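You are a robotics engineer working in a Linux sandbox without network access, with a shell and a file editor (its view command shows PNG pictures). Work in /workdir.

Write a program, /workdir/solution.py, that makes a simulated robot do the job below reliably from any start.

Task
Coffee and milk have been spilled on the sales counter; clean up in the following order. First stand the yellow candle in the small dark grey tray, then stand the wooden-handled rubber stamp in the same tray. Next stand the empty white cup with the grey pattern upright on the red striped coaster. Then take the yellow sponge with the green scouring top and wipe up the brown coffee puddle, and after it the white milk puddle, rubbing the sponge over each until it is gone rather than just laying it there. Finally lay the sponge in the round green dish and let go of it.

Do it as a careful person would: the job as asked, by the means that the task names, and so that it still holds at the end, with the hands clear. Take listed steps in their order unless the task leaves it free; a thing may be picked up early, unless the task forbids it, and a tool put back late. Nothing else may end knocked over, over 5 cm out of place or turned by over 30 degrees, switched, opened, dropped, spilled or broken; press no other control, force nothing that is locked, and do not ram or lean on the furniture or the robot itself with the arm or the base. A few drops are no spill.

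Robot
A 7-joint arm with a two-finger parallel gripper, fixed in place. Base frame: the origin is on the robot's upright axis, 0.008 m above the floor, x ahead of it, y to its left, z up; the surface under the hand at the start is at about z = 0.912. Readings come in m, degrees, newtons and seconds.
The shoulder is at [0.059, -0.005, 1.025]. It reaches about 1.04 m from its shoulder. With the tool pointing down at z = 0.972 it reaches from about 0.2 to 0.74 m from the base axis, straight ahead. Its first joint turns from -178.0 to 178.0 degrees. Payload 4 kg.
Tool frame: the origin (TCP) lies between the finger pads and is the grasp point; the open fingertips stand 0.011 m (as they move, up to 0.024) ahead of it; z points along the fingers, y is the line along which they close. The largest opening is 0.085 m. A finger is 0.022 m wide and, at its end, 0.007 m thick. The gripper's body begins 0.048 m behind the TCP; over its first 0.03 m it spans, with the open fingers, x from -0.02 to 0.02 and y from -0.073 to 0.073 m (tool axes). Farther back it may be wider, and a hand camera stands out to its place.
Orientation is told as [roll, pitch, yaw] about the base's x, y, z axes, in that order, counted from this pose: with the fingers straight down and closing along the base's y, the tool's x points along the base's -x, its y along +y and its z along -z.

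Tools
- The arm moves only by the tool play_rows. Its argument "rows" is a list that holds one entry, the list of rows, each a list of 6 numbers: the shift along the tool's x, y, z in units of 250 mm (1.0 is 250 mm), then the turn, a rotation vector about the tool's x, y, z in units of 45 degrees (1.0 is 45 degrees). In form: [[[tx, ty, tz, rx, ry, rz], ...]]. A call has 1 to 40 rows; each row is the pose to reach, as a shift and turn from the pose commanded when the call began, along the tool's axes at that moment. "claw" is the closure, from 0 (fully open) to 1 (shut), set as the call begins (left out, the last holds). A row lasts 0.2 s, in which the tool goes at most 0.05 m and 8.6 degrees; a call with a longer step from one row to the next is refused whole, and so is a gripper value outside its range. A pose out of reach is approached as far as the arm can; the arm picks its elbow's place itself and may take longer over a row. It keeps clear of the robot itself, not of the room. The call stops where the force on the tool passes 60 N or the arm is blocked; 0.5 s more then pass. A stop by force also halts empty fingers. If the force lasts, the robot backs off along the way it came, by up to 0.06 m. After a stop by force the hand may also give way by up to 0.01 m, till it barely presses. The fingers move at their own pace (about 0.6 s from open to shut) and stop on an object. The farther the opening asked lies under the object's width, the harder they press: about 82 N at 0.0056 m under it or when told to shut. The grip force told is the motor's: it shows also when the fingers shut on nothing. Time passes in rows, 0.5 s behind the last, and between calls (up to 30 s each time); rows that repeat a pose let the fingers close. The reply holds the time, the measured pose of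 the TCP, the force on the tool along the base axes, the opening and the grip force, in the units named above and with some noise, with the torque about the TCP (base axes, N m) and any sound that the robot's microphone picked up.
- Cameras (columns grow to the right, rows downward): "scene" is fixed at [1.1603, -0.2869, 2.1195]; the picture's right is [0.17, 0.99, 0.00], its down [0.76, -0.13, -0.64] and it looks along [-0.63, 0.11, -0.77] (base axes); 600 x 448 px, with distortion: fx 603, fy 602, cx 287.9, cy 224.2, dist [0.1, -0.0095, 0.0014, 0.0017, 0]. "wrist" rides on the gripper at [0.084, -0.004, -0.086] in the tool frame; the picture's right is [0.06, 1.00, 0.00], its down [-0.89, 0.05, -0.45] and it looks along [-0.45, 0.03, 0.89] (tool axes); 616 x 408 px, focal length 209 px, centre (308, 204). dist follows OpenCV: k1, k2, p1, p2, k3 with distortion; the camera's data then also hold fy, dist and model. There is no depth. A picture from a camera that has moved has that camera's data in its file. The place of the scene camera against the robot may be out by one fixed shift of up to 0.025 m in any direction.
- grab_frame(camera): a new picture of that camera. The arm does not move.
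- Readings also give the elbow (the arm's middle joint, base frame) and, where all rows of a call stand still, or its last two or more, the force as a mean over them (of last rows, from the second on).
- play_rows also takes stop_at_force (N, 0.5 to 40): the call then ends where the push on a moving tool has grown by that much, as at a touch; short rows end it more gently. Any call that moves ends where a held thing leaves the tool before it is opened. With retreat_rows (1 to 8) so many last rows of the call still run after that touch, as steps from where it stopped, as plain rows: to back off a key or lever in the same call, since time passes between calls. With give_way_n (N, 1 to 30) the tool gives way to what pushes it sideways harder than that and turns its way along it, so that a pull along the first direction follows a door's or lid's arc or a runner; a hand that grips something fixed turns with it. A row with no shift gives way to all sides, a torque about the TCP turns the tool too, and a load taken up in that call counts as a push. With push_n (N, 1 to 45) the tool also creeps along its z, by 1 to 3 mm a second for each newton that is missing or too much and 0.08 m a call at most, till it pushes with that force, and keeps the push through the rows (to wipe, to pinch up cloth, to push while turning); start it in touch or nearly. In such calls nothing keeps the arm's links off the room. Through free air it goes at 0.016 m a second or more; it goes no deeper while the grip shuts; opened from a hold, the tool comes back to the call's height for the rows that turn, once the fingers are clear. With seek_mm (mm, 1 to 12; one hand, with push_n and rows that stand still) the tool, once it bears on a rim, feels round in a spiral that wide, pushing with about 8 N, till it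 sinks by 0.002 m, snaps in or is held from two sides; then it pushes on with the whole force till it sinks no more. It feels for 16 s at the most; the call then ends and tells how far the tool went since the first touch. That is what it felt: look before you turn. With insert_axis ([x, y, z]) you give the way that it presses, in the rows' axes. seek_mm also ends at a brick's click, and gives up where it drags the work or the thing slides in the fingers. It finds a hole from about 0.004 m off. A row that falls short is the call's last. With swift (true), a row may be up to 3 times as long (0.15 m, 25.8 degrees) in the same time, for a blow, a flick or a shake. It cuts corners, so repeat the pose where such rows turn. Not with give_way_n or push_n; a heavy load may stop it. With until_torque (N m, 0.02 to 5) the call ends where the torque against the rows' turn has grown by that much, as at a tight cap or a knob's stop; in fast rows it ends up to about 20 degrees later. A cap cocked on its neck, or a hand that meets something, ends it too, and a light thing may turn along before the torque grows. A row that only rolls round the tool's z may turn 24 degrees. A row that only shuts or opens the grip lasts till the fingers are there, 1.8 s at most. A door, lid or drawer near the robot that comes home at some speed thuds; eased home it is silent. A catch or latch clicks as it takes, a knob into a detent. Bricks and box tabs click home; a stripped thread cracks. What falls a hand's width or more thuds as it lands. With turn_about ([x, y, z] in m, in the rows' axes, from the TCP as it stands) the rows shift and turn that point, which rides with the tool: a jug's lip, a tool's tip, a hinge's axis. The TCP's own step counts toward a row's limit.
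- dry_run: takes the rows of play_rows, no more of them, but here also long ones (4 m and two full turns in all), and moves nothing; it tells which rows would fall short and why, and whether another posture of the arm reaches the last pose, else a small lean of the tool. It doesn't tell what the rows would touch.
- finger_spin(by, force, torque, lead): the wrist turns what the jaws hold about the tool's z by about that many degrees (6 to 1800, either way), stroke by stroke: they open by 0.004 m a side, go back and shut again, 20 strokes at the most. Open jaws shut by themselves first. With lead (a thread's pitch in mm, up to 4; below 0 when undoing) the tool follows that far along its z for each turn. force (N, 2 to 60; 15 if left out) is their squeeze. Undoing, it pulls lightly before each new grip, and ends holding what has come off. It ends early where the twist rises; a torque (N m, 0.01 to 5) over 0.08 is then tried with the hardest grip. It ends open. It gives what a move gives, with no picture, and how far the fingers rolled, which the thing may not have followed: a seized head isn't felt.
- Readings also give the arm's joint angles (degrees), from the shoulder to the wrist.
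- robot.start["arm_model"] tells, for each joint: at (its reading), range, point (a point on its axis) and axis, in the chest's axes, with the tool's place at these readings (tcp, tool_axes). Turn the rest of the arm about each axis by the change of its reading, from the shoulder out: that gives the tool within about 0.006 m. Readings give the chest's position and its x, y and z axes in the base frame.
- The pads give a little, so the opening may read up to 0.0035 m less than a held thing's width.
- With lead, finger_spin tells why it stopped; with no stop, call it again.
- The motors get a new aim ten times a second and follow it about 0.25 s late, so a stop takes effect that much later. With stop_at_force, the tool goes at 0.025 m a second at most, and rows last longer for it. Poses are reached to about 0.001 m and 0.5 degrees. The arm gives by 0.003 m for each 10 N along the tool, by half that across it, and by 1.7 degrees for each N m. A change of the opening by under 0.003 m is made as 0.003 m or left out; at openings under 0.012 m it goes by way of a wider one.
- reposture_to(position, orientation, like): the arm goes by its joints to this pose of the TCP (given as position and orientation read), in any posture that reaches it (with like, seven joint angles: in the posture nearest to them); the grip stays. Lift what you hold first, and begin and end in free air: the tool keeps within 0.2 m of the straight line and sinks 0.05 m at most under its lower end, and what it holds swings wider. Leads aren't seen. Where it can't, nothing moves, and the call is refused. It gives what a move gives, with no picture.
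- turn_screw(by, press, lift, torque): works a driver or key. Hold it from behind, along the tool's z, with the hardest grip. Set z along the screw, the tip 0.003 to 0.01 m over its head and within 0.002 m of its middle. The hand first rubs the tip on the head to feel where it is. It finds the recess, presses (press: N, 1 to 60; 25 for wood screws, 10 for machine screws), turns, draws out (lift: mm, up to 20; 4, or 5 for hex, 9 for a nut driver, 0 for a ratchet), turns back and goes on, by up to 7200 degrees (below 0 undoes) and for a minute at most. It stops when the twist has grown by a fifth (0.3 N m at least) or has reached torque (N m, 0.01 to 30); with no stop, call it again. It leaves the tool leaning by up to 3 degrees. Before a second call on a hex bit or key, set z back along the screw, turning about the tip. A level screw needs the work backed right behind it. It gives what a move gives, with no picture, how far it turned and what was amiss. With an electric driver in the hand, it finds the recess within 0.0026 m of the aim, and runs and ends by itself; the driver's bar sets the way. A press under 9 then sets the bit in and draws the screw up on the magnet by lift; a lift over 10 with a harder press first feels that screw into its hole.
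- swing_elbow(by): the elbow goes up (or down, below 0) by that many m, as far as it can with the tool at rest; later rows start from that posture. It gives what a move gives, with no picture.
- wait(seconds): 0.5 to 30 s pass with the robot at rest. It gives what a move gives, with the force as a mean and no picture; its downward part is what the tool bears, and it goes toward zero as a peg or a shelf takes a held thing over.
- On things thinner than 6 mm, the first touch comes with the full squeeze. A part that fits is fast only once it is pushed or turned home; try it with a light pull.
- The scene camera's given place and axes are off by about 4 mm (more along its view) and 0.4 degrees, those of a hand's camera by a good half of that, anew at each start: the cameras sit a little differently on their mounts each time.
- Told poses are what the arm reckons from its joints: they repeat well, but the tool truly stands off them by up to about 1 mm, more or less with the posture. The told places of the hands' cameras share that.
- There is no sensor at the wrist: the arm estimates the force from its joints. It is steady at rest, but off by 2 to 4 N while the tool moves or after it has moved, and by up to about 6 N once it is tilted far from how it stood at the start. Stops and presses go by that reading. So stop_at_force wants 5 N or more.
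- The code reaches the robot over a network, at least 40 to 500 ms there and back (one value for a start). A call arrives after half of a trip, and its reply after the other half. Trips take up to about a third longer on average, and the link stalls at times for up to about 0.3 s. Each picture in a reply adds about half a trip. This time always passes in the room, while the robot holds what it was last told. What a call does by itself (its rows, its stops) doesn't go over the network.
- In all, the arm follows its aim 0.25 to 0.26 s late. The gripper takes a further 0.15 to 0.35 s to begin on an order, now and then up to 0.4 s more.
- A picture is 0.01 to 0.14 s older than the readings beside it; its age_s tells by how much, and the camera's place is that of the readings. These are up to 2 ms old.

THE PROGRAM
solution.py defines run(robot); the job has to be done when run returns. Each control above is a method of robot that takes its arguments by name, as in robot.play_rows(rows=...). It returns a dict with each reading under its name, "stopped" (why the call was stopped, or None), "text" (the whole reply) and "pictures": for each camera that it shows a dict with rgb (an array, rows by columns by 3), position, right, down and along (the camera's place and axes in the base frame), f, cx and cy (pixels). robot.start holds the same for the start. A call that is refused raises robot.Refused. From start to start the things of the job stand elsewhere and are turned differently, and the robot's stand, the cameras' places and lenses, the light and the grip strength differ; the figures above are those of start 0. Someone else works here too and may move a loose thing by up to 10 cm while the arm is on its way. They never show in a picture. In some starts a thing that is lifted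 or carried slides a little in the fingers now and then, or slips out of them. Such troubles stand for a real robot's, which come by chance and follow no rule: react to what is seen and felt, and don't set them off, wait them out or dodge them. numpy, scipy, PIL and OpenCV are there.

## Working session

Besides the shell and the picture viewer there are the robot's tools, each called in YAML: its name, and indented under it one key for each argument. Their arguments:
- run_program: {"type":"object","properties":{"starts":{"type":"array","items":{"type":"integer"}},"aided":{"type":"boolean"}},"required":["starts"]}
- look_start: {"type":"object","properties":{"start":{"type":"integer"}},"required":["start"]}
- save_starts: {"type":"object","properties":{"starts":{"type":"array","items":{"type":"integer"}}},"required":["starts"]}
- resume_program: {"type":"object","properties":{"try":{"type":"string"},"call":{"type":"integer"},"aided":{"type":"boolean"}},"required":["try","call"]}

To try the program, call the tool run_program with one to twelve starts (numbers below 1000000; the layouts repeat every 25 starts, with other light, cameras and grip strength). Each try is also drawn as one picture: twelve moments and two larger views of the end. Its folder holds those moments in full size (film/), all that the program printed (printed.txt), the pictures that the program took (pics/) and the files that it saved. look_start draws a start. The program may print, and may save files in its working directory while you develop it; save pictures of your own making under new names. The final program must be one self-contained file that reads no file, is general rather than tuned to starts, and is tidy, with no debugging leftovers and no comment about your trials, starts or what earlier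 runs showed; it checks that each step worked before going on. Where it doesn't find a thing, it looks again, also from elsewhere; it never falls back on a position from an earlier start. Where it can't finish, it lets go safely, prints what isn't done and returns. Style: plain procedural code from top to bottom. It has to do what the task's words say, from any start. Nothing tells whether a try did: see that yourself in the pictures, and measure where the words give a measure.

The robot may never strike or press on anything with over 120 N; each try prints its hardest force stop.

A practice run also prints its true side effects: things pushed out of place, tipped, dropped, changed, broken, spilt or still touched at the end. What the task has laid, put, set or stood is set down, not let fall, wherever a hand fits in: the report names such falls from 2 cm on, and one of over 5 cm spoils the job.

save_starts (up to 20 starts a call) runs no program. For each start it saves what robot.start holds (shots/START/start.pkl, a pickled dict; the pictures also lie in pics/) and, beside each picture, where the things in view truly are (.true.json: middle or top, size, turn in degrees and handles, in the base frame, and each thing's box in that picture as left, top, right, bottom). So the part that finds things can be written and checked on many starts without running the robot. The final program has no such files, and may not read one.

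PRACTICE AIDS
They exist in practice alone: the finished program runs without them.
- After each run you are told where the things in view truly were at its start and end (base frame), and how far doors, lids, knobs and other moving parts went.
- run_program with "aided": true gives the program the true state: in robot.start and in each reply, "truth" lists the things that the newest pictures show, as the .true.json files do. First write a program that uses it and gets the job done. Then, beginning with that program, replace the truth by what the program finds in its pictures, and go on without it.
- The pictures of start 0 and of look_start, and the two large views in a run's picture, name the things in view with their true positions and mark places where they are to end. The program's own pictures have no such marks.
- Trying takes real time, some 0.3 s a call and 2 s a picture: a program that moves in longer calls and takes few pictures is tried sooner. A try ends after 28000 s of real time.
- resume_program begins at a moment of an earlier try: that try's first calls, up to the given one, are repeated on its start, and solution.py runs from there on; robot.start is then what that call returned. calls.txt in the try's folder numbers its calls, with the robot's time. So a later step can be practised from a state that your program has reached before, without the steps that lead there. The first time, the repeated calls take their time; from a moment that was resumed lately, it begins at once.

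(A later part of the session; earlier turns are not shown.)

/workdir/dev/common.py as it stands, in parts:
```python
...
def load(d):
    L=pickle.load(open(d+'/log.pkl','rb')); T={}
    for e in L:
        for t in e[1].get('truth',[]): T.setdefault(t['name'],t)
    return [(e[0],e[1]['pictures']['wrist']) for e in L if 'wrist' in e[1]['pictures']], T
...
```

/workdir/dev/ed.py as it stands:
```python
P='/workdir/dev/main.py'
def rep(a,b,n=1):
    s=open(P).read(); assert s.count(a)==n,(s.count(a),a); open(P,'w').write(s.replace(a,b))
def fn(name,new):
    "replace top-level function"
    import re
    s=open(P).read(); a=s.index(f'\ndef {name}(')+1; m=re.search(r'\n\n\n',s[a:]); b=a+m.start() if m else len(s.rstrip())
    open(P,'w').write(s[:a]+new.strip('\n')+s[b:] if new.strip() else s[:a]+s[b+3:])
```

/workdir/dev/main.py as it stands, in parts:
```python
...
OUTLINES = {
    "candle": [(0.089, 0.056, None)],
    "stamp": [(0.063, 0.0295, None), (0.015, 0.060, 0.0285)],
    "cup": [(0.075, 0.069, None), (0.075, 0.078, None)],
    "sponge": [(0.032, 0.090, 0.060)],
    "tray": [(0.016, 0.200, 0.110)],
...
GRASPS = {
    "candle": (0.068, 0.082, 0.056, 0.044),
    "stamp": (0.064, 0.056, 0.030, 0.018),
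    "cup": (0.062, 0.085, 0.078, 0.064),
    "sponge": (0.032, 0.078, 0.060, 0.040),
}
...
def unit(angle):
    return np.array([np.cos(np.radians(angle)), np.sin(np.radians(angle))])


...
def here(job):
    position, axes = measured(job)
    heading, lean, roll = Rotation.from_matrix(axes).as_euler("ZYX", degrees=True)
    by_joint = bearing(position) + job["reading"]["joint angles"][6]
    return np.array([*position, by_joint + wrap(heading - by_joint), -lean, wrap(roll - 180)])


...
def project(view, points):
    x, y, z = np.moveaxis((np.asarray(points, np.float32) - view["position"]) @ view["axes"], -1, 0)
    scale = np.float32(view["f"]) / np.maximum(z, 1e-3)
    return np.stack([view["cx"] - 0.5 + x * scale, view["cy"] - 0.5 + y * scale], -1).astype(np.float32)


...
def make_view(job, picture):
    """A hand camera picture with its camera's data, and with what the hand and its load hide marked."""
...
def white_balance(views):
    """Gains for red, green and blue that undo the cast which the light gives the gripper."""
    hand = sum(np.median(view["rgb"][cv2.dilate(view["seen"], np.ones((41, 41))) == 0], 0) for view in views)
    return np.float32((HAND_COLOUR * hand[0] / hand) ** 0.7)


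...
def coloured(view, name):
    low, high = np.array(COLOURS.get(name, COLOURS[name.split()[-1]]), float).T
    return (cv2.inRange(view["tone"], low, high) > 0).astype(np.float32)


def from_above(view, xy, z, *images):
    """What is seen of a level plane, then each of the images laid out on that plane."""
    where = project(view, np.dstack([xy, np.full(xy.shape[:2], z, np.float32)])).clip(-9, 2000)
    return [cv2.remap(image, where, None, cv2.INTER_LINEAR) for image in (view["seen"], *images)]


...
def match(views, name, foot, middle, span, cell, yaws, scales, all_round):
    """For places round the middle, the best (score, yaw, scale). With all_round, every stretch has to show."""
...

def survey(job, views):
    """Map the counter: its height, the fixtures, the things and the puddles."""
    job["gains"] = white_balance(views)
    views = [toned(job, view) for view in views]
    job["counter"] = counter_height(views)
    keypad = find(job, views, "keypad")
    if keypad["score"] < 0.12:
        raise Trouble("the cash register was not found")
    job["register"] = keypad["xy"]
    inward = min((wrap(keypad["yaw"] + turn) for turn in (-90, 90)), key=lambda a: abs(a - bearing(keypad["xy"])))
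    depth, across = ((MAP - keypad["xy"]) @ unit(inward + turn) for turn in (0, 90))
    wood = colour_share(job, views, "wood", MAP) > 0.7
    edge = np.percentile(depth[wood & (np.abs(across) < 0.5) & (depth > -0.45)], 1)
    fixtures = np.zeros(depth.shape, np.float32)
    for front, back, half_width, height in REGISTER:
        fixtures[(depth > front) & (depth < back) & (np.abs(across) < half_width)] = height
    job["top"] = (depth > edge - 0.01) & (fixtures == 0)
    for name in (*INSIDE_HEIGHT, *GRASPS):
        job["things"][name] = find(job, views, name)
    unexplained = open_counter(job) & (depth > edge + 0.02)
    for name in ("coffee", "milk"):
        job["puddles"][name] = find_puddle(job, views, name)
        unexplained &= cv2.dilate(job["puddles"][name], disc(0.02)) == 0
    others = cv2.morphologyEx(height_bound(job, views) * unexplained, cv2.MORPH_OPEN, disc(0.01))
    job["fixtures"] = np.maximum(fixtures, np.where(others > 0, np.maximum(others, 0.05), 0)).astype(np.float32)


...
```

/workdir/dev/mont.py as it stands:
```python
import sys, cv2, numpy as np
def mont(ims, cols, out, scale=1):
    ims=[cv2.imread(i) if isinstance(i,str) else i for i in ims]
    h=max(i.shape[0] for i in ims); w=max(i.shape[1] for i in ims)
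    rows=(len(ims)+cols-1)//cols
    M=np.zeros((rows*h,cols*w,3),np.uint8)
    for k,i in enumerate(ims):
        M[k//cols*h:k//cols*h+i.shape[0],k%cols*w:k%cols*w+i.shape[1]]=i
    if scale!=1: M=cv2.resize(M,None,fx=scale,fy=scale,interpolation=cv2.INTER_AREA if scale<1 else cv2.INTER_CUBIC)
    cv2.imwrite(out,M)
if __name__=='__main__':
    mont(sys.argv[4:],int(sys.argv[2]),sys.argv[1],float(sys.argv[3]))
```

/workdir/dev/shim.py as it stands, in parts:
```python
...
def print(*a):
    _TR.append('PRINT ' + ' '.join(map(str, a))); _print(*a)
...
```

View /workdir/dev/a.png

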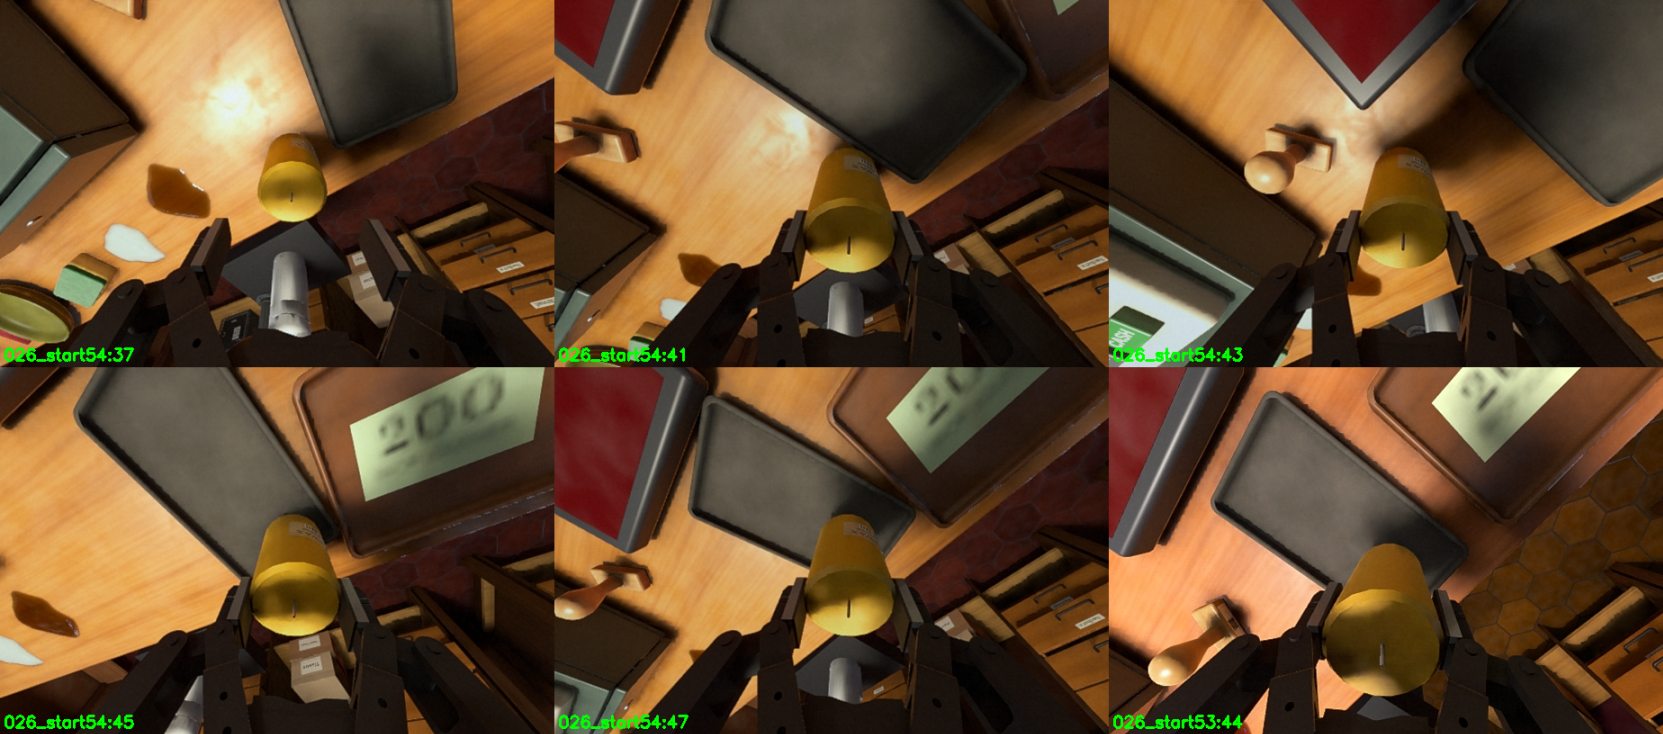

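```bash
cd /workdir && cat > dev/t41.py <<'EOF'
# collect hover pictures with known slide
import sys,glob,re,pickle,numpy as np
sys.path.insert(0,'/workdir/dev')
import main as m
S=[]
for d in sorted(glob.glob('/workdir/runs/01[79]_*')+glob.glob('/workdir/runs/02[56]_*')):
    T=open(d+'/trace.txt').read().split('\n'); L=pickle.load(open(d+'/rec.pkl','rb'))
    def rd(g): return [L[i][2] for i in range(g) if isinstance(L[i][2],dict) and 'position' in L[i][2]][-1]
    job={'held':None,'gains':1,'wood':(26,.66,.8)}
    G=[i for i,l in enumerate(L) if l[0]=='grab_frame'][:11]; V=[]
    for g in G: job['reading']=rd(g); V.append(m.make_view(job,L[g][2]['pictures']['wrist']))
    gains=m.white_balance(V)
    cur=None; yaw={}; hd=0
    for l in T:
        k=re.search(r'find (\w+) -> .*yaw=([-\d.]+)',l)
        if k: yaw[k[1]]=float(k[2])
        k=re.search(r'plan_grasp .*pose=\[[-\d.]+, [-\d.]+, [\d.]+, ([-\d.]+)',l)
        if k: hd=float(k[1])
        k=re.search(r'plan_release (\w+) -> \([\d.]+,\[[-\d.]+, [-\d.]+, ([\d.]+)',l)
        if k: cur=(k[1],float(k[2])); g=None
        elif cur and ' grab ' in l: g=int(l.split()[0])
        elif cur and 'claw' in l and ' t' in l:
            z=float(re.search(r' \[[-\d.]+,[-\d.]+,([\d.]+)\]',l)[1])
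            if g: S.append(dict(d=d[14:],g=g,name=cur[0],slid=z-cur[1],gains=gains,reading={k:v for k,v in rd(g).items() if k!='pictures'},pic=L[g][2]['pictures']['wrist'],ryaw=yaw[cur[0]]-hd))
            cur=None
pickle.dump(S,open('/workdir/dev/held.pkl','wb')); print(len(S))
EOF
python3 dev/t41.py; cat > dev/t42.py <<'EOF'
import sys,pickle,numpy as np,time
sys.path.insert(0,'/workdir/dev')
import main as m
S=pickle.load(open('/workdir/dev/held.pkl','rb'))
for name in ('candle','cup','stamp'):
    E=[];t=time.time()
    for s in S:
        if s['name']!=name: continue
        job={'held':None,'gains':s['gains'],'wood':(26,.66,.8),'reading':s['reading']}
        v=m.make_view(job,s['pic']); p=m.here(job)
        sl=np.arange(0,0.037,0.003)
        sc=[m.match([v],name,p[2]-m.GRASPS[name][0]-x,p[:2],0.0021,0.002,[s['ryaw']+p[3]],[1.0],False)[1][...,0].max() for x in sl]
        e=sl[np.argmax(sc)]; E.append(e-s['slid'])
        if abs(e-s['slid'])>0.0075 or abs(s['slid'])>0.005: print(s['d'],s['g'],name,'lean',round(p[4]),'true',round(s['slid']*1e3),'est',round(e*1e3),(np.array(sc)*100).astype(int))
    print(name,len(E),np.percentile(E,[5,50,95]).round(4),(time.time()-t)/len(E))
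EOF
python3 dev/t42.py | awk '{c[$3]++; if(c[$3]<=12)print}'
```

```text
165
017_start17 44 candle lean 30 true 3 est 36 [25 26 27 27 27 27 28 28 28 28 30 31 31]
017_start18 48 candle lean 30 true 9 est 9 [24 25 25 25 25 25 23 23 22 22 23 24 25]
017_start23 41 candle lean 20 true -1 est 21 [20 20 21 21 22 22 23 24 24 23 20 17 16]
017_start7 48 candle lean 19 true -1 est 9 [26 27 27 28 27 27 27 26 25 25 22 22 23]
019_start33 44 candle lean 10 true 1 est 9 [22 22 22 23 21 17 13 11  9  9 10 10 12]
019_start34 46 candle lean 10 true 8 est 36 [22 21 20 21 21 21 20 18 15 16 19 21 23]
019_start35 42 candle lean 20 true -1 est 15 [25 25 26 26 27 27 26 23 19 15 19 21 19]
019_start36 44 candle lean 20 true -1 est 27 [23 23 24 24 24 24 24 25 25 26 26 26 26]
019_start38 55 candle lean 31 true 19 est 33 [22 23 23 24 24 25 26 27 28 30 30 31 30]
019_start38 80 candle lean 40 true -1 est 9 [29 29 30 31 29 28 25 22 19 17 15 14 13]
019_start44 43 candle lean 10 true 0 est 9 [23 24 24 25 23 18 11 11 10  9  8  9 11]
025_start150 42 candle lean 40 true 0 est 15 [27 28 28 28 29 30 29 28 26 24 24 22 20]
candle 42 [0.     0.007  0.0327] 0.06807208628881545
017_start14 85 cup lean 20 true 0 est 33 [27 27 27 27 27 27 28 30 32 35 37 38 38]
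017_start16 82 cup lean 30 true -1 est 36 [26 27 26 26 27 27 28 29 30 31 33 33 34]
017_start17 86 cup lean 10 true 0 est 33 [24 25 24 24 25 27 30 33 34 35 36 36 35]
017_start18 89 cup lean 20 true 0 est 36 [28 28 27 27 27 27 28 30 32 35 38 40 40]
017_start2 82 cup lean 20 true 1 est 36 [26 27 26 26 26 26 26 26 28 30 32 33 36]
017_start21 86 cup lean 10 true 1 est 36 [25 24 24 24 24 25 28 31 32 33 35 37 37]
017_start23 81 cup lean 20 true 1 est 36 [28 28 29 29 29 29 30 31 32 35 36 37 37]
017_start7 88 cup lean 20 true 0 est 36 [28 28 28 28 29 29 30 30 31 33 34 35 35]
019_start32 88 cup lean 10 true 1 est 33 [24 24 23 22 20 23 24 27 30 32 34 35 34]
019_start33 90 cup lean 20 true 0 est 33 [27 27 27 27 27 28 30 34 36 39 40 41 40]
019_start34 90 cup lean 20 true 0 est 36 [28 28 28 29 29 29 30 31 33 35 37 39 39]
019_start35 86 cup lean 20 true 20 est 36 [25 25 26 27 27 29 30 29 27 27 26 28 31]
cup 41 [0.016 0.035 0.037] 0.14694763392936894
017_start14 63 stamp lean 20 true -1 est 33 [24 23 22 22 21 22 22 22 24 24 24 24 24]
017_start16 61 stamp lean 10 true -1 est 21 [20 18 19 21 21 22 22 23 22 20 16 14 12]
017_start17 66 stamp lean 30 true -2 est 36 [23 22 22 22 21 22 22 22 22 23 24 25 25]
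017_start18 68 stamp lean 10 true 0 est 30 [18 18 21 23 22 23 23 25 26 27 28 27 24]
017_start2 61 stamp lean 20 true 1 est 21 [26 24 24 24 25 25 26 26 26 25 23 21 19]
017_start23 60 stamp lean 10 true -1 est 24 [23 26 27 28 28 29 28 27 30 28 28 26 25]
019_start32 65 stamp lean 30 true -1 est 27 [21 20 21 21 21 22 22 23 23 23 22 21 20]
019_start34 68 stamp lean 20 true -1 est 36 [17 16 16 15 15 16 16 17 18 19 19 20 21]
019_start35 63 stamp lean 10 true -1 est 36 [20 20 19 19 18 17 17 18 19 20 20 20 20]
019_start37 63 stamp lean 20 true -1 est 12 [25 25 25 25 25 24 23 22 22 22 23 23 23]
019_start38 106 stamp lean 30 true -1 est 30 [21 21 23 23 23 23 24 25 25 26 26 25 25]
019_start40 79 stamp lean 10 true -1 est 15 [14 12 13 14 15 16 15 15 13 11 10 10  9]
stamp 42 [0.     0.0165 0.037 ] 0.11842506840115502
```

```bash
cd /workdir && cat > dev/t43.py <<'EOF'
import sys,pickle,numpy as np,cv2
sys.path.insert(0,'/workdir/dev')
import main as m
from mont import mont
S=pickle.load(open('/workdir/dev/held.pkl','rb'))
pick=[('026_start54','candle'),('019_start38','candle'),('017_start17','candle'),('026_start53','candle'),('019_start35','cup'),('025_start38','cup'),('017_start14','cup'),('017_start16','cup'),('017_start14','stamp'),('017_start17','stamp'),('017_start14','sponge'),('026_start158','sponge')]
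ims=[]
for d,name in pick:
    s=[s for s in S if s['d']==d and s['name']==name][0]
    job={'held':None,'gains':s['gains'],'wood':(26,.66,.8),'reading':s['reading']}
    v=m.make_view(job,s['pic']); p=m.here(job)
    im=((np.asarray(s['pic']['rgb'])[...,::-1]/255)**0.6*255).astype(np.uint8).copy()
    cv2.drawContours(im,cv2.findContours((v['seen']==0).astype(np.uint8),cv2.RETR_LIST,2)[0],-1,(255,0,0),1)
    h,l,w=m.OUTLINES[name][0]
    for x,c in((0,(0,255,0)),(0.02,(0,0,255))):
        for a in range(0,360,12):
            q=m.project(v,[*p[:2]+l/2*m.unit(a),p[2]-m.GRASPS[name][0]+h-x]); cv2.circle(im,tuple(q.astype(int)),1,c,-1)
    im=im[120:,150:470].copy(); cv2.putText(im,f"{d[4:]} {s['slid']*1e3:.0f}mm",(4,16),0,.5,(0,255,0),2); ims.append(im)
mont(ims,4,'/workdir/dev/a.png',1.2)
EOF
python3 dev/t43.py
```

```text
(no output)
```

View /workdir/dev/a.png

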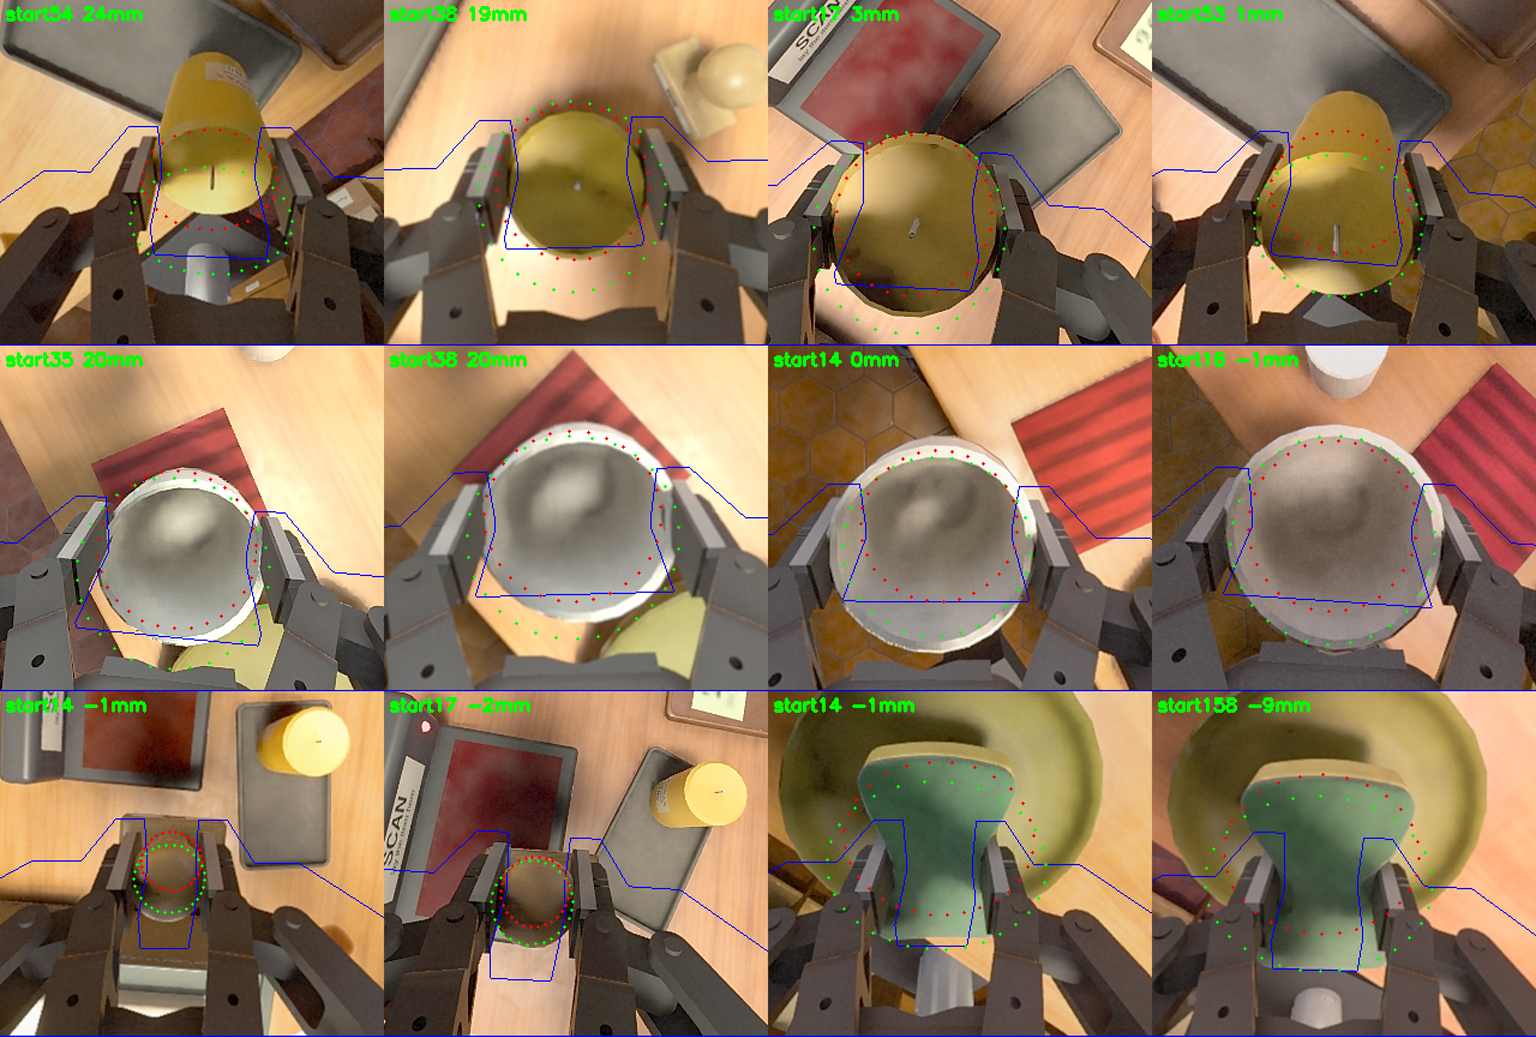

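```bash
cd /workdir && sed -i "s/v=m.make_view(job,s\['pic'\]); p=m.here(job)/v=m.make_view(job,s['pic']); p=m.here(job); v['seen'][:]=1/; s/p\[:2\],0.0021,0.002,/p[:2],0.0061,0.0015,/; s/\[1.0\],False)/[1.0],True)/" dev/t42.py && python3 dev/t42.py | awk '{c[$3]++; if(c[$3]<=9)print}'
```

```text
017_start18 48 candle lean 30 true 9 est 15 [21 29 29 28 29 30 27 15 11 11 13 13 12]
019_start34 46 candle lean 10 true 8 est 21 [10 17 22 23 30 31 29 33 15 14 18 20 19]
019_start35 42 candle lean 20 true -1 est 12 [25 25 30 35 35 27 20 16 15 17 15 13 12]
019_start36 44 candle lean 20 true -1 est 9 [31 38 40 41 38 30 18 18 17 17 17 16 15]
019_start37 42 candle lean 0 true 0 est 9 [21 33 34 36 12 11  9 13 13 14 12  9  7]
019_start38 55 candle lean 31 true 19 est 33 [ 9 13 14 20 25 28 29 29 31 37 41 42 37]
019_start45 42 candle lean 10 true 0 est 12 [21 20 20 28 30 27 18 16 15 14 13 13 12]
025_start145 42 candle lean 10 true -1 est 9 [19 26 30 30 16 13 10  9  9 11 10  9  8]
025_start150 42 candle lean 40 true 0 est 12 [27 26 36 50 52 45 36 28 24 21 23 23 22]
candle 42 [0.0001 0.006  0.0129] 0.26368660018557594
017_start14 85 cup lean 20 true 0 est 36 [34 30 30 25 26 26 29 31 34 37 39 41 41]
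017_start16 82 cup lean 30 true -1 est 30 [32 34 31 32 31 32 34 37 38 39 40 39 38]
017_start18 89 cup lean 20 true 0 est 36 [37 28 29 25 25 24 22 26 28 32 36 39 40]
017_start23 81 cup lean 20 true 1 est 33 [37 30 31 30 26 27 29 32 35 36 37 38 37]
017_start7 88 cup lean 20 true 0 est 30 [32 30 31 32 29 27 30 32 35 37 39 39 38]
019_start32 88 cup lean 10 true 1 est 33 [33 24 19 17 18 18 21 25 28 31 33 33 32]
019_start33 90 cup lean 20 true 0 est 36 [37 32 33 34 26 30 33 36 38 40 41 42 42]
019_start34 90 cup lean 20 true 0 est 36 [37 32 30 28 28 28 29 31 34 39 42 43 44]
019_start35 86 cup lean 20 true 20 est 18 [26 25 28 30 30 31 33 33 33 26 29 32 33]
cup 41 [-0.001  0.034  0.037] 0.6411422461998172
017_start14 63 stamp lean 20 true -1 est 30 [23 25 25 24 22 20 22 26 29 29 30 28 26]
017_start16 61 stamp lean 10 true -1 est 24 [12 12 14 15 17 19 20 21 22 21 21 21 16]
017_start17 66 stamp lean 30 true -2 est 27 [13 13 14 15 16 18 22 25 29 29 29 28 26]
017_start18 68 stamp lean 10 true 0 est 30 [16 19 18 20 19 19 20 20 21 23 23 23 22]
017_start2 61 stamp lean 20 true 1 est 18 [28 30 34 37 38 38 39 37 32 31 31 31 30]
017_start21 60 stamp lean 0 true 0 est 15 [15 12 15 16 16 19 16 16 16 15 14 11  7]
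017_start7 67 stamp lean 30 true -2 est 36 [26 23 23 26 27 29 27 29 31 32 32 32 32]
019_start32 65 stamp lean 30 true -1 est 15 [30 33 35 34 37 38 36 36 36 37 37 37 35]
019_start33 65 stamp lean 10 true -2 est 15 [ 8  9  8  9 10 10 10 10 10  9  8  6  5]
stamp 42 [0.0062 0.025  0.037 ] 0.4391837687719436
```

```bash
cd /workdir && cat > dev/t44.py <<'EOF'
import sys,pickle,numpy as np,time
sys.path.insert(0,'/workdir/dev')
import main as m
S=pickle.load(open('/workdir/dev/held.pkl','rb'))
for name in ('candle','cup','sponge'):
    out=[]
    for s in S:
        if s['name']!=name: continue
        job={'held':None,'gains':s['gains'],'wood':(26,.66,.8),'reading':s['reading']}
        v=m.make_view(job,s['pic']); p=m.here(job)
        h,l,_=m.OUTLINES[name][-1]
        rim=p[:2]-l/2*m.unit(p[3]+np.linspace(-12,12,9)).T
        sl=np.arange(-0.01,0.0401,0.001); col=m.coloured(v,name)
        c=np.array([m.from_above(v,rim[None],p[2]-m.GRASPS[name][0]+h-x,col)[1].mean() for x in sl])
        out.append((round(p[4],-1),round(s['slid']*1e3),round(40-c.sum()),s['d'][:3]+s['d'][9:]))
    print(name)
    for lean in (0,10,20,30,40):
        print('  lean',lean,' '.join(f"{e}" if abs(t)<4 and e<11 else f"[{d}:t{t} e{e}]" for l,t,e,d in sorted(out,key=lambda o:o[2]) if l==lean))
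EOF
python3 dev/t44.py
```

```text
candle
  lean 0 -2 -1 3 3 3 3 7 10 [02654:t24 e27]
  lean 10 4 5 8 8 10 10 [02547:t-1 e12] [01934:t8 e13] [025139:t-1 e13] [02669:t-1 e15] [01945:t0 e16] [01944:t0 e17] [025145:t-1 e19] [026158:t0 e22] [01716:t-1 e26]
  lean 20 2 6 6 [01932:t-1 e11] [026168:t0 e13] [01723:t-1 e14] [01936:t-1 e17] [025160:t-1 e22] [01935:t-1 e23] [02651:t-1 e34]
  lean 30 1 8 [01717:t3 e26] [025192:t-1 e28] [01718:t9 e35] [01938:t19 e35]
  lean 40 [025150:t0 e18] [01938:t-1 e34]
cup
  lean 0 -1
  lean 10 -11 -11 -8 -4 -3 -2 -2 -2 -2 0 0 1
  lean 20 -7 -7 -7 -7 -6 -5 -5 -5 -5 -5 -5 -4 -4 -3 -3 -2 -1 -1 0 1 1 2 2 2 [02538:t20 e7] [01935:t20 e8]
  lean 30 -11 -5
  lean 40 
sponge
  lean 0 [01723:t-11 e-6] [0172:t-10 e-5] [02547:t-8 e-2] [02538:t-9 e-1] [026158:t-9 e1] 3 5 5 [026157:t-5 e5] 7 7 7 8 8 [02669:t-4 e8] 9 9 9 9 9 9 9 10 10 10 10 10 10 [02536:t-4 e10] 10 [025165:t-2 e11] [026168:t0 e11] [02654:t-1 e11] [01718:t-1 e12] [01945:t-2 e12] [026177:t1 e12] [01935:t-5 e13] [025150:t-2 e13] [01935:t-2 e14]
  lean 10 
  lean 20 [02651:t-6 e6]
  lean 30 
  lean 40 
```

```bash
cd /workdir && cat > dev/t45.py <<'EOF'
import sys,pickle,numpy as np,cv2
sys.path.insert(0,'/workdir/dev')
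import main as m
from mont import mont
S=pickle.load(open('/workdir/dev/held.pkl','rb'))
ims=[]
for name in ('candle','cup','stamp'):
    out=[]
    for s in S:
        if s['name']!=name: continue
        job={'held':None,'gains':s['gains'],'wood':(26,.66,.8),'reading':s['reading']}
        v=m.make_view(job,s['pic']); p=m.here(job)
        h,l,_=m.OUTLINES[name][1 if name=='cup' else 0]
        rim=p[:2]-l/2*m.unit(p[3]+np.linspace(-25,25,41)).T
        sl=np.arange(-0.02,0.0451,0.0005)
        st=np.array([m.from_above(v,rim[None],p[2]-m.GRASPS[name][0]+h-x,v['rgb'])[1][0] for x in sl])
        im=cv2.resize((st[...,::-1]**0.6*255).astype(np.uint8),(84,150)); cv2.line(im,(0,46),(8,46),(0,255,0))
        cv2.putText(im,f"{round(p[4])} {s['slid']*1e3:.0f}",(2,144),0,.45,(0,255,0) if abs(s['slid'])<.005 else (0,0,255),1)
        out.append((round(p[4],-1),im))
    ims+=[o[1] for o in sorted(out,key=lambda o:o[0])]+[np.zeros_like(im)]*(42-len(out))
mont(ims,21,'/workdir/dev/a.png',1)
EOF
python3 dev/t45.py
```

```text
(no output)
```

View /workdir/dev/a.png

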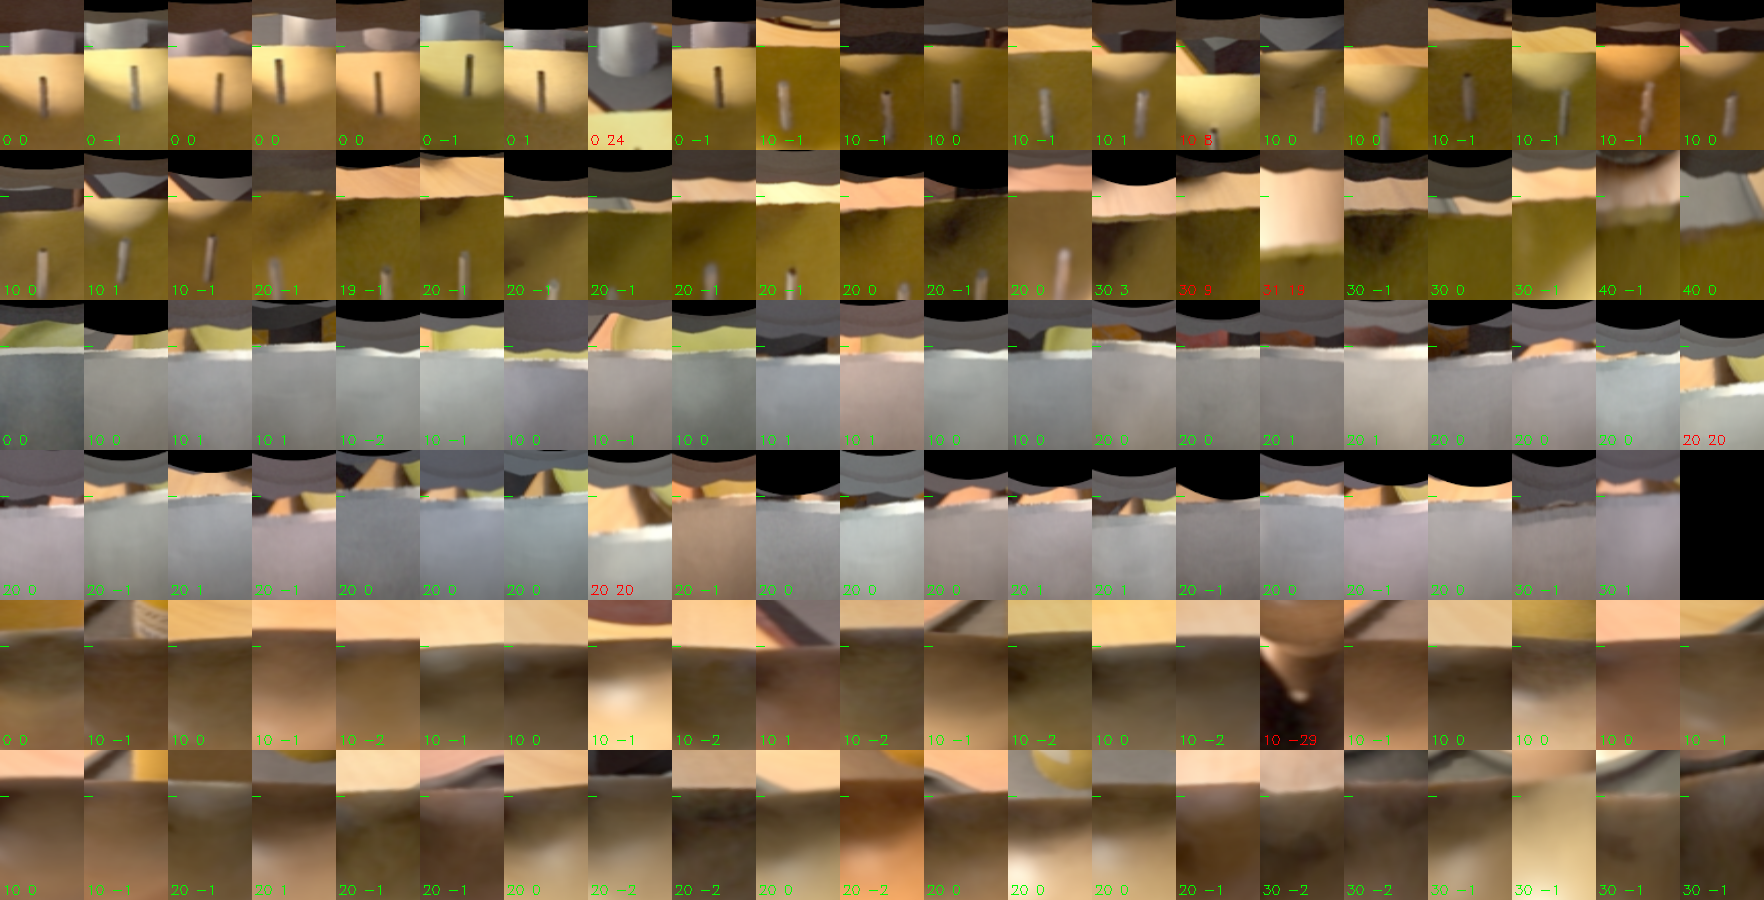

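```bash
cd /workdir/dev && cp main.py main_v5.py && cat > e2.py <<'EOF'
from ed import *
rep('''def survey(job, views):''','''def sag(job, view):
    """How far the held thing has slid down in the fingers, told by where the far edge of its top shows."""
    pose, slides = here(job), np.arange(-0.014, 0.036, 0.001)
    height, length, _ = max(OUTLINES[job["held"]])
    edge = pose[:2] - length / 2 * unit(pose[3] + np.linspace(-20, 20, 21)).T
    top = pose[2] - GRASPS[job["held"]][0] + height
    strip = np.vstack([from_above(view, edge[None], top - slide, view["log"])[1] for slide in slides])
    contrast = np.percentile(np.linalg.norm(strip[4:] - strip[:-4], axis=-1), 25, axis=1)
    return max(slides[2 + contrast.argmax()], 0)


def survey(job, views):''')
EOF
python3 e2.py; cat > t46.py <<'EOF'
import sys,pickle,numpy as np
sys.path.insert(0,'/workdir/dev')
import main as m
S=pickle.load(open('/workdir/dev/held.pkl','rb'))
for name in ('candle','cup','stamp','sponge'):
    out=[]
    for s in S:
        if s['name']!=name: continue
        job={'held':None,'gains':s['gains'],'wood':(26,.66,.8),'reading':s['reading']}
        v=m.make_view(job,s['pic']); job['held']=name
        out.append((round(m.here(job)[4],-1),round(s['slid']*1e3),round(m.sag(job,v)*1e3),s['d'][:3]+s['d'][9:]))
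    print(name,' '.join(f"{e}" if t<4 and (e<10 or name=='sponge') else f"[{d}:l{l} t{t} e{e}]" for l,t,e,d in sorted(out,key=lambda o:o[2])))
EOF
python3 t46.py
```

```text
candle 0 0 0 0 [01934:l10.0 t8 e0] 0 0 0 [01938:l30.0 t19 e0] 0 0 0 0 0 0 0 0 0 0 0 0 0 0 0 0 0 0 1 1 1 1 1 1 2 2 3 3 3 4 [01718:l30.0 t9 e6] 9 [02654:l0.0 t24 e28]
cup 0 0 0 0 0 0 0 0 0 0 [01935:l20.0 t20 e0] 0 0 0 0 0 0 0 0 0 0 0 0 [02538:l20.0 t20 e0] 0 0 0 0 0 0 0 0 0 1 1 2 3 4 4 4 6
stamp 0 0 0 0 0 0 0 0 0 0 0 0 0 0 0 0 0 0 0 0 0 0 0 0 0 0 0 0 0 0 0 0 0 0 0 0 0 1 1 2 3 3
sponge 0 0 0 0 0 0 0 1 2 4 4 4 5 6 6 7 7 7 7 8 8 8 8 8 9 9 9 9 9 9 9 9 9 9 10 10 11 11 11 13
```

```bash
cd /workdir/dev && python3 - <<'EOF'
from ed import *
rep("return max(slides[2 + contrast.argmax()], 0)","return max(slides[:-4][contrast >= min(contrast.max() / 2, 0.12)].max(), 0)")
EOF
python3 t46.py; for t in 0.09 0.18; do sed -i -E "s/contrast.max\(\) \/ 2, [0-9.]+/contrast.max() \/ 2, $t/" main.py; echo $t; python3 t46.py | head -3 | sed -E 's/( [0-9]){12,}/ .../'; done
```

```text
candle 0 0 0 0 0 1 1 2 2 3 3 5 5 [01718:l30.0 t9 e6] 7 7 8 8 9 9 9 [01717:l30.0 t3 e10] [01938:l40.0 t-1 e11] [026158:l10.0 t0 e11] [02653:l10.0 t1 e13] [01933:l10.0 t1 e14] [02547:l10.0 t-1 e14] [025150:l40.0 t0 e16] [01944:l10.0 t0 e17] [025145:l10.0 t-1 e18] [01940:l-0.0 t-1 e22] [01945:l10.0 t0 e22] [025174:l0.0 t-1 e22] [025140:l0.0 t0 e23] [02659:l-0.0 t-1 e23] [01938:l30.0 t19 e26] [01949:l0.0 t0 e26] [01937:l-0.0 t0 e27] [026112:l0.0 t1 e28] [025165:l0.0 t0 e29] [02654:l0.0 t24 e29] [01934:l10.0 t8 e31]
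cup 0 0 1 1 2 2 2 2 3 3 3 3 3 3 4 4 5 5 5 5 5 5 5 5 5 5 5 5 5 6 6 6 8 8 8 8 8 9 [026177:l20.0 t1 e10] [02538:l20.0 t20 e20] [01935:l20.0 t20 e21]
stamp 0 0 1 2 2 3 4 5 5 6 6 9 [02659:l20.0 t-1 e10] [01934:l20.0 t-1 e11] [02651:l30.0 t-1 e11] [01937:l20.0 t-1 e12] [025160:l10.0 t-2 e17] [025145:l10.0 t-2 e19] [02656:l10.0 t0 e19] [01936:l10.0 t0 e20] [01940:l10.0 t-1 e20] [025150:l10.0 t0 e20] [01717:l30.0 t-2 e21] [02536:l10.0 t0 e21] [02669:l10.0 t-1 e21] [01935:l10.0 t-1 e22] [01938:l30.0 t-1 e22] [01721:l0.0 t0 e23] [02653:l20.0 t0 e23] [025174:l20.0 t-2 e24] [026112:l10.0 t0 e24] [0172:l20.0 t1 e25] [01932:l30.0 t-1 e25] [01944:l20.0 t0 e25] [02547:l20.0 t-2 e25] [026177:l20.0 t0 e30] [01723:l10.0 t-1 e31] [025140:l10.0 t-1 e31] [025165:l10.0 t-1 e31] [02538:l20.0 t0 e31] [026168:l20.0 t0 e31] [02654:l10.0 t-1 e31]
sponge 0 1 3 4 5 5 5 6 6 7 7 8 8 8 8 8 8 8 9 9 9 9 9 9 10 10 10 10 10 10 11 11 12 12 12 14 24 25 29 30
0.09
candle 0 0 0 1 1 2 3 3 3 [01718:l30.0 t9 e6] 6 7 7 8 9 9 9 [01717:l30.0 t3 e10] [01938:l40.0 t-1 e11] [026158:l10.0 t0 e12] [02653:l10.0 t1 e13] [02669:l10.0 t-1 e13] [02547:l10.0 t-1 e16] [01723:l20.0 t-1 e17] [01944:l10.0 t0 e17] [025150:l40.0 t0 e17] [02651:l20.0 t-1 e18] [01933:l10.0 t1 e19] [025145:l10.0 t-1 e20] [025174:l0.0 t-1 e22] [01940:l-0.0 t-1 e23] [01945:l10.0 t0 e23] [025140:l0.0 t0 e24] [02659:l-0.0 t-1 e24] [01938:l30.0 t19 e26] [025192:l30.0 t-1 e26] [01949:l0.0 t0 e27] [01937:l-0.0 t0 e28] [026112:l0.0 t1 e28] [025165:l0.0 t0 e29] [02654:l0.0 t24 e29] [01934:l10.0 t8 e31]
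cup ... [01716:l30.0 t-1 e10] [026177:l20.0 t1 e12] [02538:l20.0 t20 e20] [01935:l20.0 t20 e21] [01940:l10.0 t-1 e22] [025165:l10.0 t1 e22] [01944:l20.0 t1 e23] [025140:l10.0 t-1 e24] [02669:l20.0 t0 e24] [01934:l20.0 t0 e27] [025145:l10.0 t0 e28] [01949:l20.0 t-1 e31]
stamp 2 5 5 7 [02659:l20.0 t-1 e11] [0177:l30.0 t-2 e12] [01934:l20.0 t-1 e12] [01937:l20.0 t-1 e12] [026158:l10.0 t0 e14] [02651:l30.0 t-1 e14] [025139:l10.0 t-2 e16] [01717:l30.0 t-2 e21] [025192:l20.0 t-2 e21] [01938:l30.0 t-1 e22] [02669:l10.0 t-1 e22] [01721:l0.0 t0 e23] [01933:l10.0 t-2 e23] [01935:l10.0 t-1 e23] [01936:l10.0 t0 e23] [025160:l10.0 t-2 e23] [02536:l10.0 t0 e23] [01944:l20.0 t0 e25] [026112:l10.0 t0 e25] [01932:l30.0 t-1 e26] [02547:l20.0 t-2 e26] [01718:l10.0 t0 e27] [0172:l20.0 t1 e27] [01940:l10.0 t-1 e27] [01945:l10.0 t-2 e28] [025174:l20.0 t-2 e28] [02653:l20.0 t0 e28] [025145:l10.0 t-2 e30] [025150:l10.0 t0 e30] [02656:l10.0 t0 e30] [01723:l10.0 t-1 e31] [01949:l10.0 t1 e31] [025140:l10.0 t-1 e31] [025165:l10.0 t-1 e31] [02538:l20.0 t0 e31] [026168:l20.0 t0 e31] [026177:l20.0 t0 e31] [02654:l10.0 t-1 e31]
0.18
candle ... [01718:l30.0 t9 e6] 7 7 7 7 8 8 8 [01717:l30.0 t3 e10] [01938:l40.0 t-1 e11] [026158:l10.0 t0 e11] [01933:l10.0 t1 e13] [025150:l40.0 t0 e13] [02547:l10.0 t-1 e13] [02653:l10.0 t1 e13] [025145:l10.0 t-1 e17] [01940:l-0.0 t-1 e21] [025174:l0.0 t-1 e21] [01945:l10.0 t0 e22] [02659:l-0.0 t-1 e22] [025140:l0.0 t0 e23] [01938:l30.0 t19 e25] [01937:l-0.0 t0 e26] [01949:l0.0 t0 e26] [025165:l0.0 t0 e27] [026112:l0.0 t1 e27] [02654:l0.0 t24 e29] [01934:l10.0 t8 e31]
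cup ... [01935:l20.0 t20 e19] [02538:l20.0 t20 e19]
stamp ... [01937:l20.0 t-1 e11] [025145:l10.0 t-2 e17] [01940:l10.0 t-1 e19] [01721:l0.0 t0 e22] [01938:l30.0 t-1 e22] [025174:l20.0 t-2 e22] [02653:l20.0 t0 e22] [0172:l20.0 t1 e23] [01932:l30.0 t-1 e23] [01944:l20.0 t0 e23] [026112:l10.0 t0 e23] [01723:l10.0 t-1 e24] [02547:l20.0 t-2 e24] [026177:l20.0 t0 e27] [02538:l20.0 t0 e30] [026168:l20.0 t0 e30] [025140:l10.0 t-1 e31] [025165:l10.0 t-1 e31]
```

```bash
cd /workdir/dev && cat > t47.py <<'EOF'
import sys,pickle,numpy as np,itertools
sys.path.insert(0,'/workdir/dev')
import main as m
S=[s for s in pickle.load(open('/workdir/dev/held.pkl','rb'))]
sl=np.arange(-0.016,0.042,0.001)
for s in S:
    job={'held':None,'gains':s['gains'],'wood':(26,.66,.8),'reading':s['reading']}
    v=m.make_view(job,s['pic']); p=m.here(job); h,l,_=max(m.OUTLINES[s['name']])
    e=p[:2]-l/2*m.unit(p[3]+np.linspace(-24,24,25)).T
    s['st']=np.vstack([m.from_above(v,e[None],p[2]-m.GRASPS[s['name']][0]+h-x,v['log'])[1] for x in sl])
for w,pc,th in itertools.product((3,4),(25,50),(0.08,0.12,0.18)):
    fp=[];pos=[]
    for s in S:
        st=s['st']; c=np.linalg.norm(st[w:]-st[:-w],axis=-1); c=np.percentile(c[:-w]-c[w:],pc,axis=1)
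        e=round(sl[:-2*w][c>=min(c.max()/2,th)].max()*1e3)
        if s['slid']>0.005: pos.append(f"{s['slid']*1e3:.0f}>{e}")
        elif e>(12 if s['name']!='sponge' else 16): fp.append(s['name'][:2]+str(e))
    print(w,pc,th,' '.join(pos),'FP',len(fp),' '.join(fp[:8]))
EOF
python3 t47.py
```

```text
3 25 0.08 9>6 8>34 20>20 19>26 20>19 24>29 FP 9 st17 ca26 ca22 ca13 ca21 st23 ca27 st23
3 25 0.12 9>6 8>12 20>19 19>25 20>19 24>29 FP 4 st17 ca13 ca21 ca27
3 25 0.18 9>6 8>12 20>4 19>25 20>-5 24>28 FP 1 ca19
3 50 0.08 9>7 8>35 20>21 19>27 20>20 24>29 FP 28 st25 sp31 st24 sp30 st26 ca14 ca30 ca26
3 50 0.12 9>7 8>35 20>21 19>26 20>20 24>29 FP 19 st25 ca14 ca29 st19 st23 ca23 ca28 ca24
3 50 0.18 9>7 8>12 20>21 19>26 20>19 24>29 FP 14 ca13 ca29 st18 ca23 ca27 ca23 ca13 ca29
4 25 0.08 9>6 8>33 20>20 19>26 20>19 24>29 FP 20 st22 sp28 st25 ca25 st17 st23 ca21 ca26
4 25 0.12 9>6 8>33 20>20 19>25 20>19 24>29 FP 11 st22 st17 st21 ca25 ca22 ca13 ca21 st23
4 25 0.18 9>6 8>12 20>19 19>25 20>16 24>28 FP 6 st16 ca25 ca21 ca20 st22 ca26
4 50 0.08 9>7 8>33 20>21 19>27 20>20 24>29 FP 37 st20 st25 sp32 st24 st33 sp30 st27 ca14
4 50 0.12 9>7 8>33 20>21 19>26 20>20 24>29 FP 28 st24 sp30 st23 sp30 st26 ca13 ca29 ca25
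4 50 0.18 9>7 8>33 20>21 19>26 20>19 24>29 FP 22 st22 st25 ca13 ca29 ca25 st19 st22 ca22
```

```bash
cd /workdir && python3 - <<'EOF'
import glob,re,numpy as np
D=[]
for d in sorted(glob.glob('runs/01[79]_*')+glob.glob('runs/02[56]_*')):
    T=open(d+'/trace.txt').read()
    if 'Done: look' not in T: continue
    T=T[:T.index('Done: look')]
    seen=float(re.findall(r'counter_height  -> ([\d.]+)',T)[-1]); felt=float(re.findall(r'stop_at_force=6\} t[\d.]+ \[[-\d.]+,[-\d.]+,([\d.]+)',T)[-1])-0.023
    D.append(round((felt-seen)*1e3))
print(sorted(D))
EOF
```

```text
[-8, -5, -5, -5, -4, -4, -3, -3, -3, -3, -3, -3, -3, -2, -2, -2, -2, -1, -1, -1, -1, -1, -1, 0, 0, 0, 1, 1, 1, 1, 1, 1, 1, 2, 2, 2, 3, 3, 5, 5, 6, 7, 7]
```

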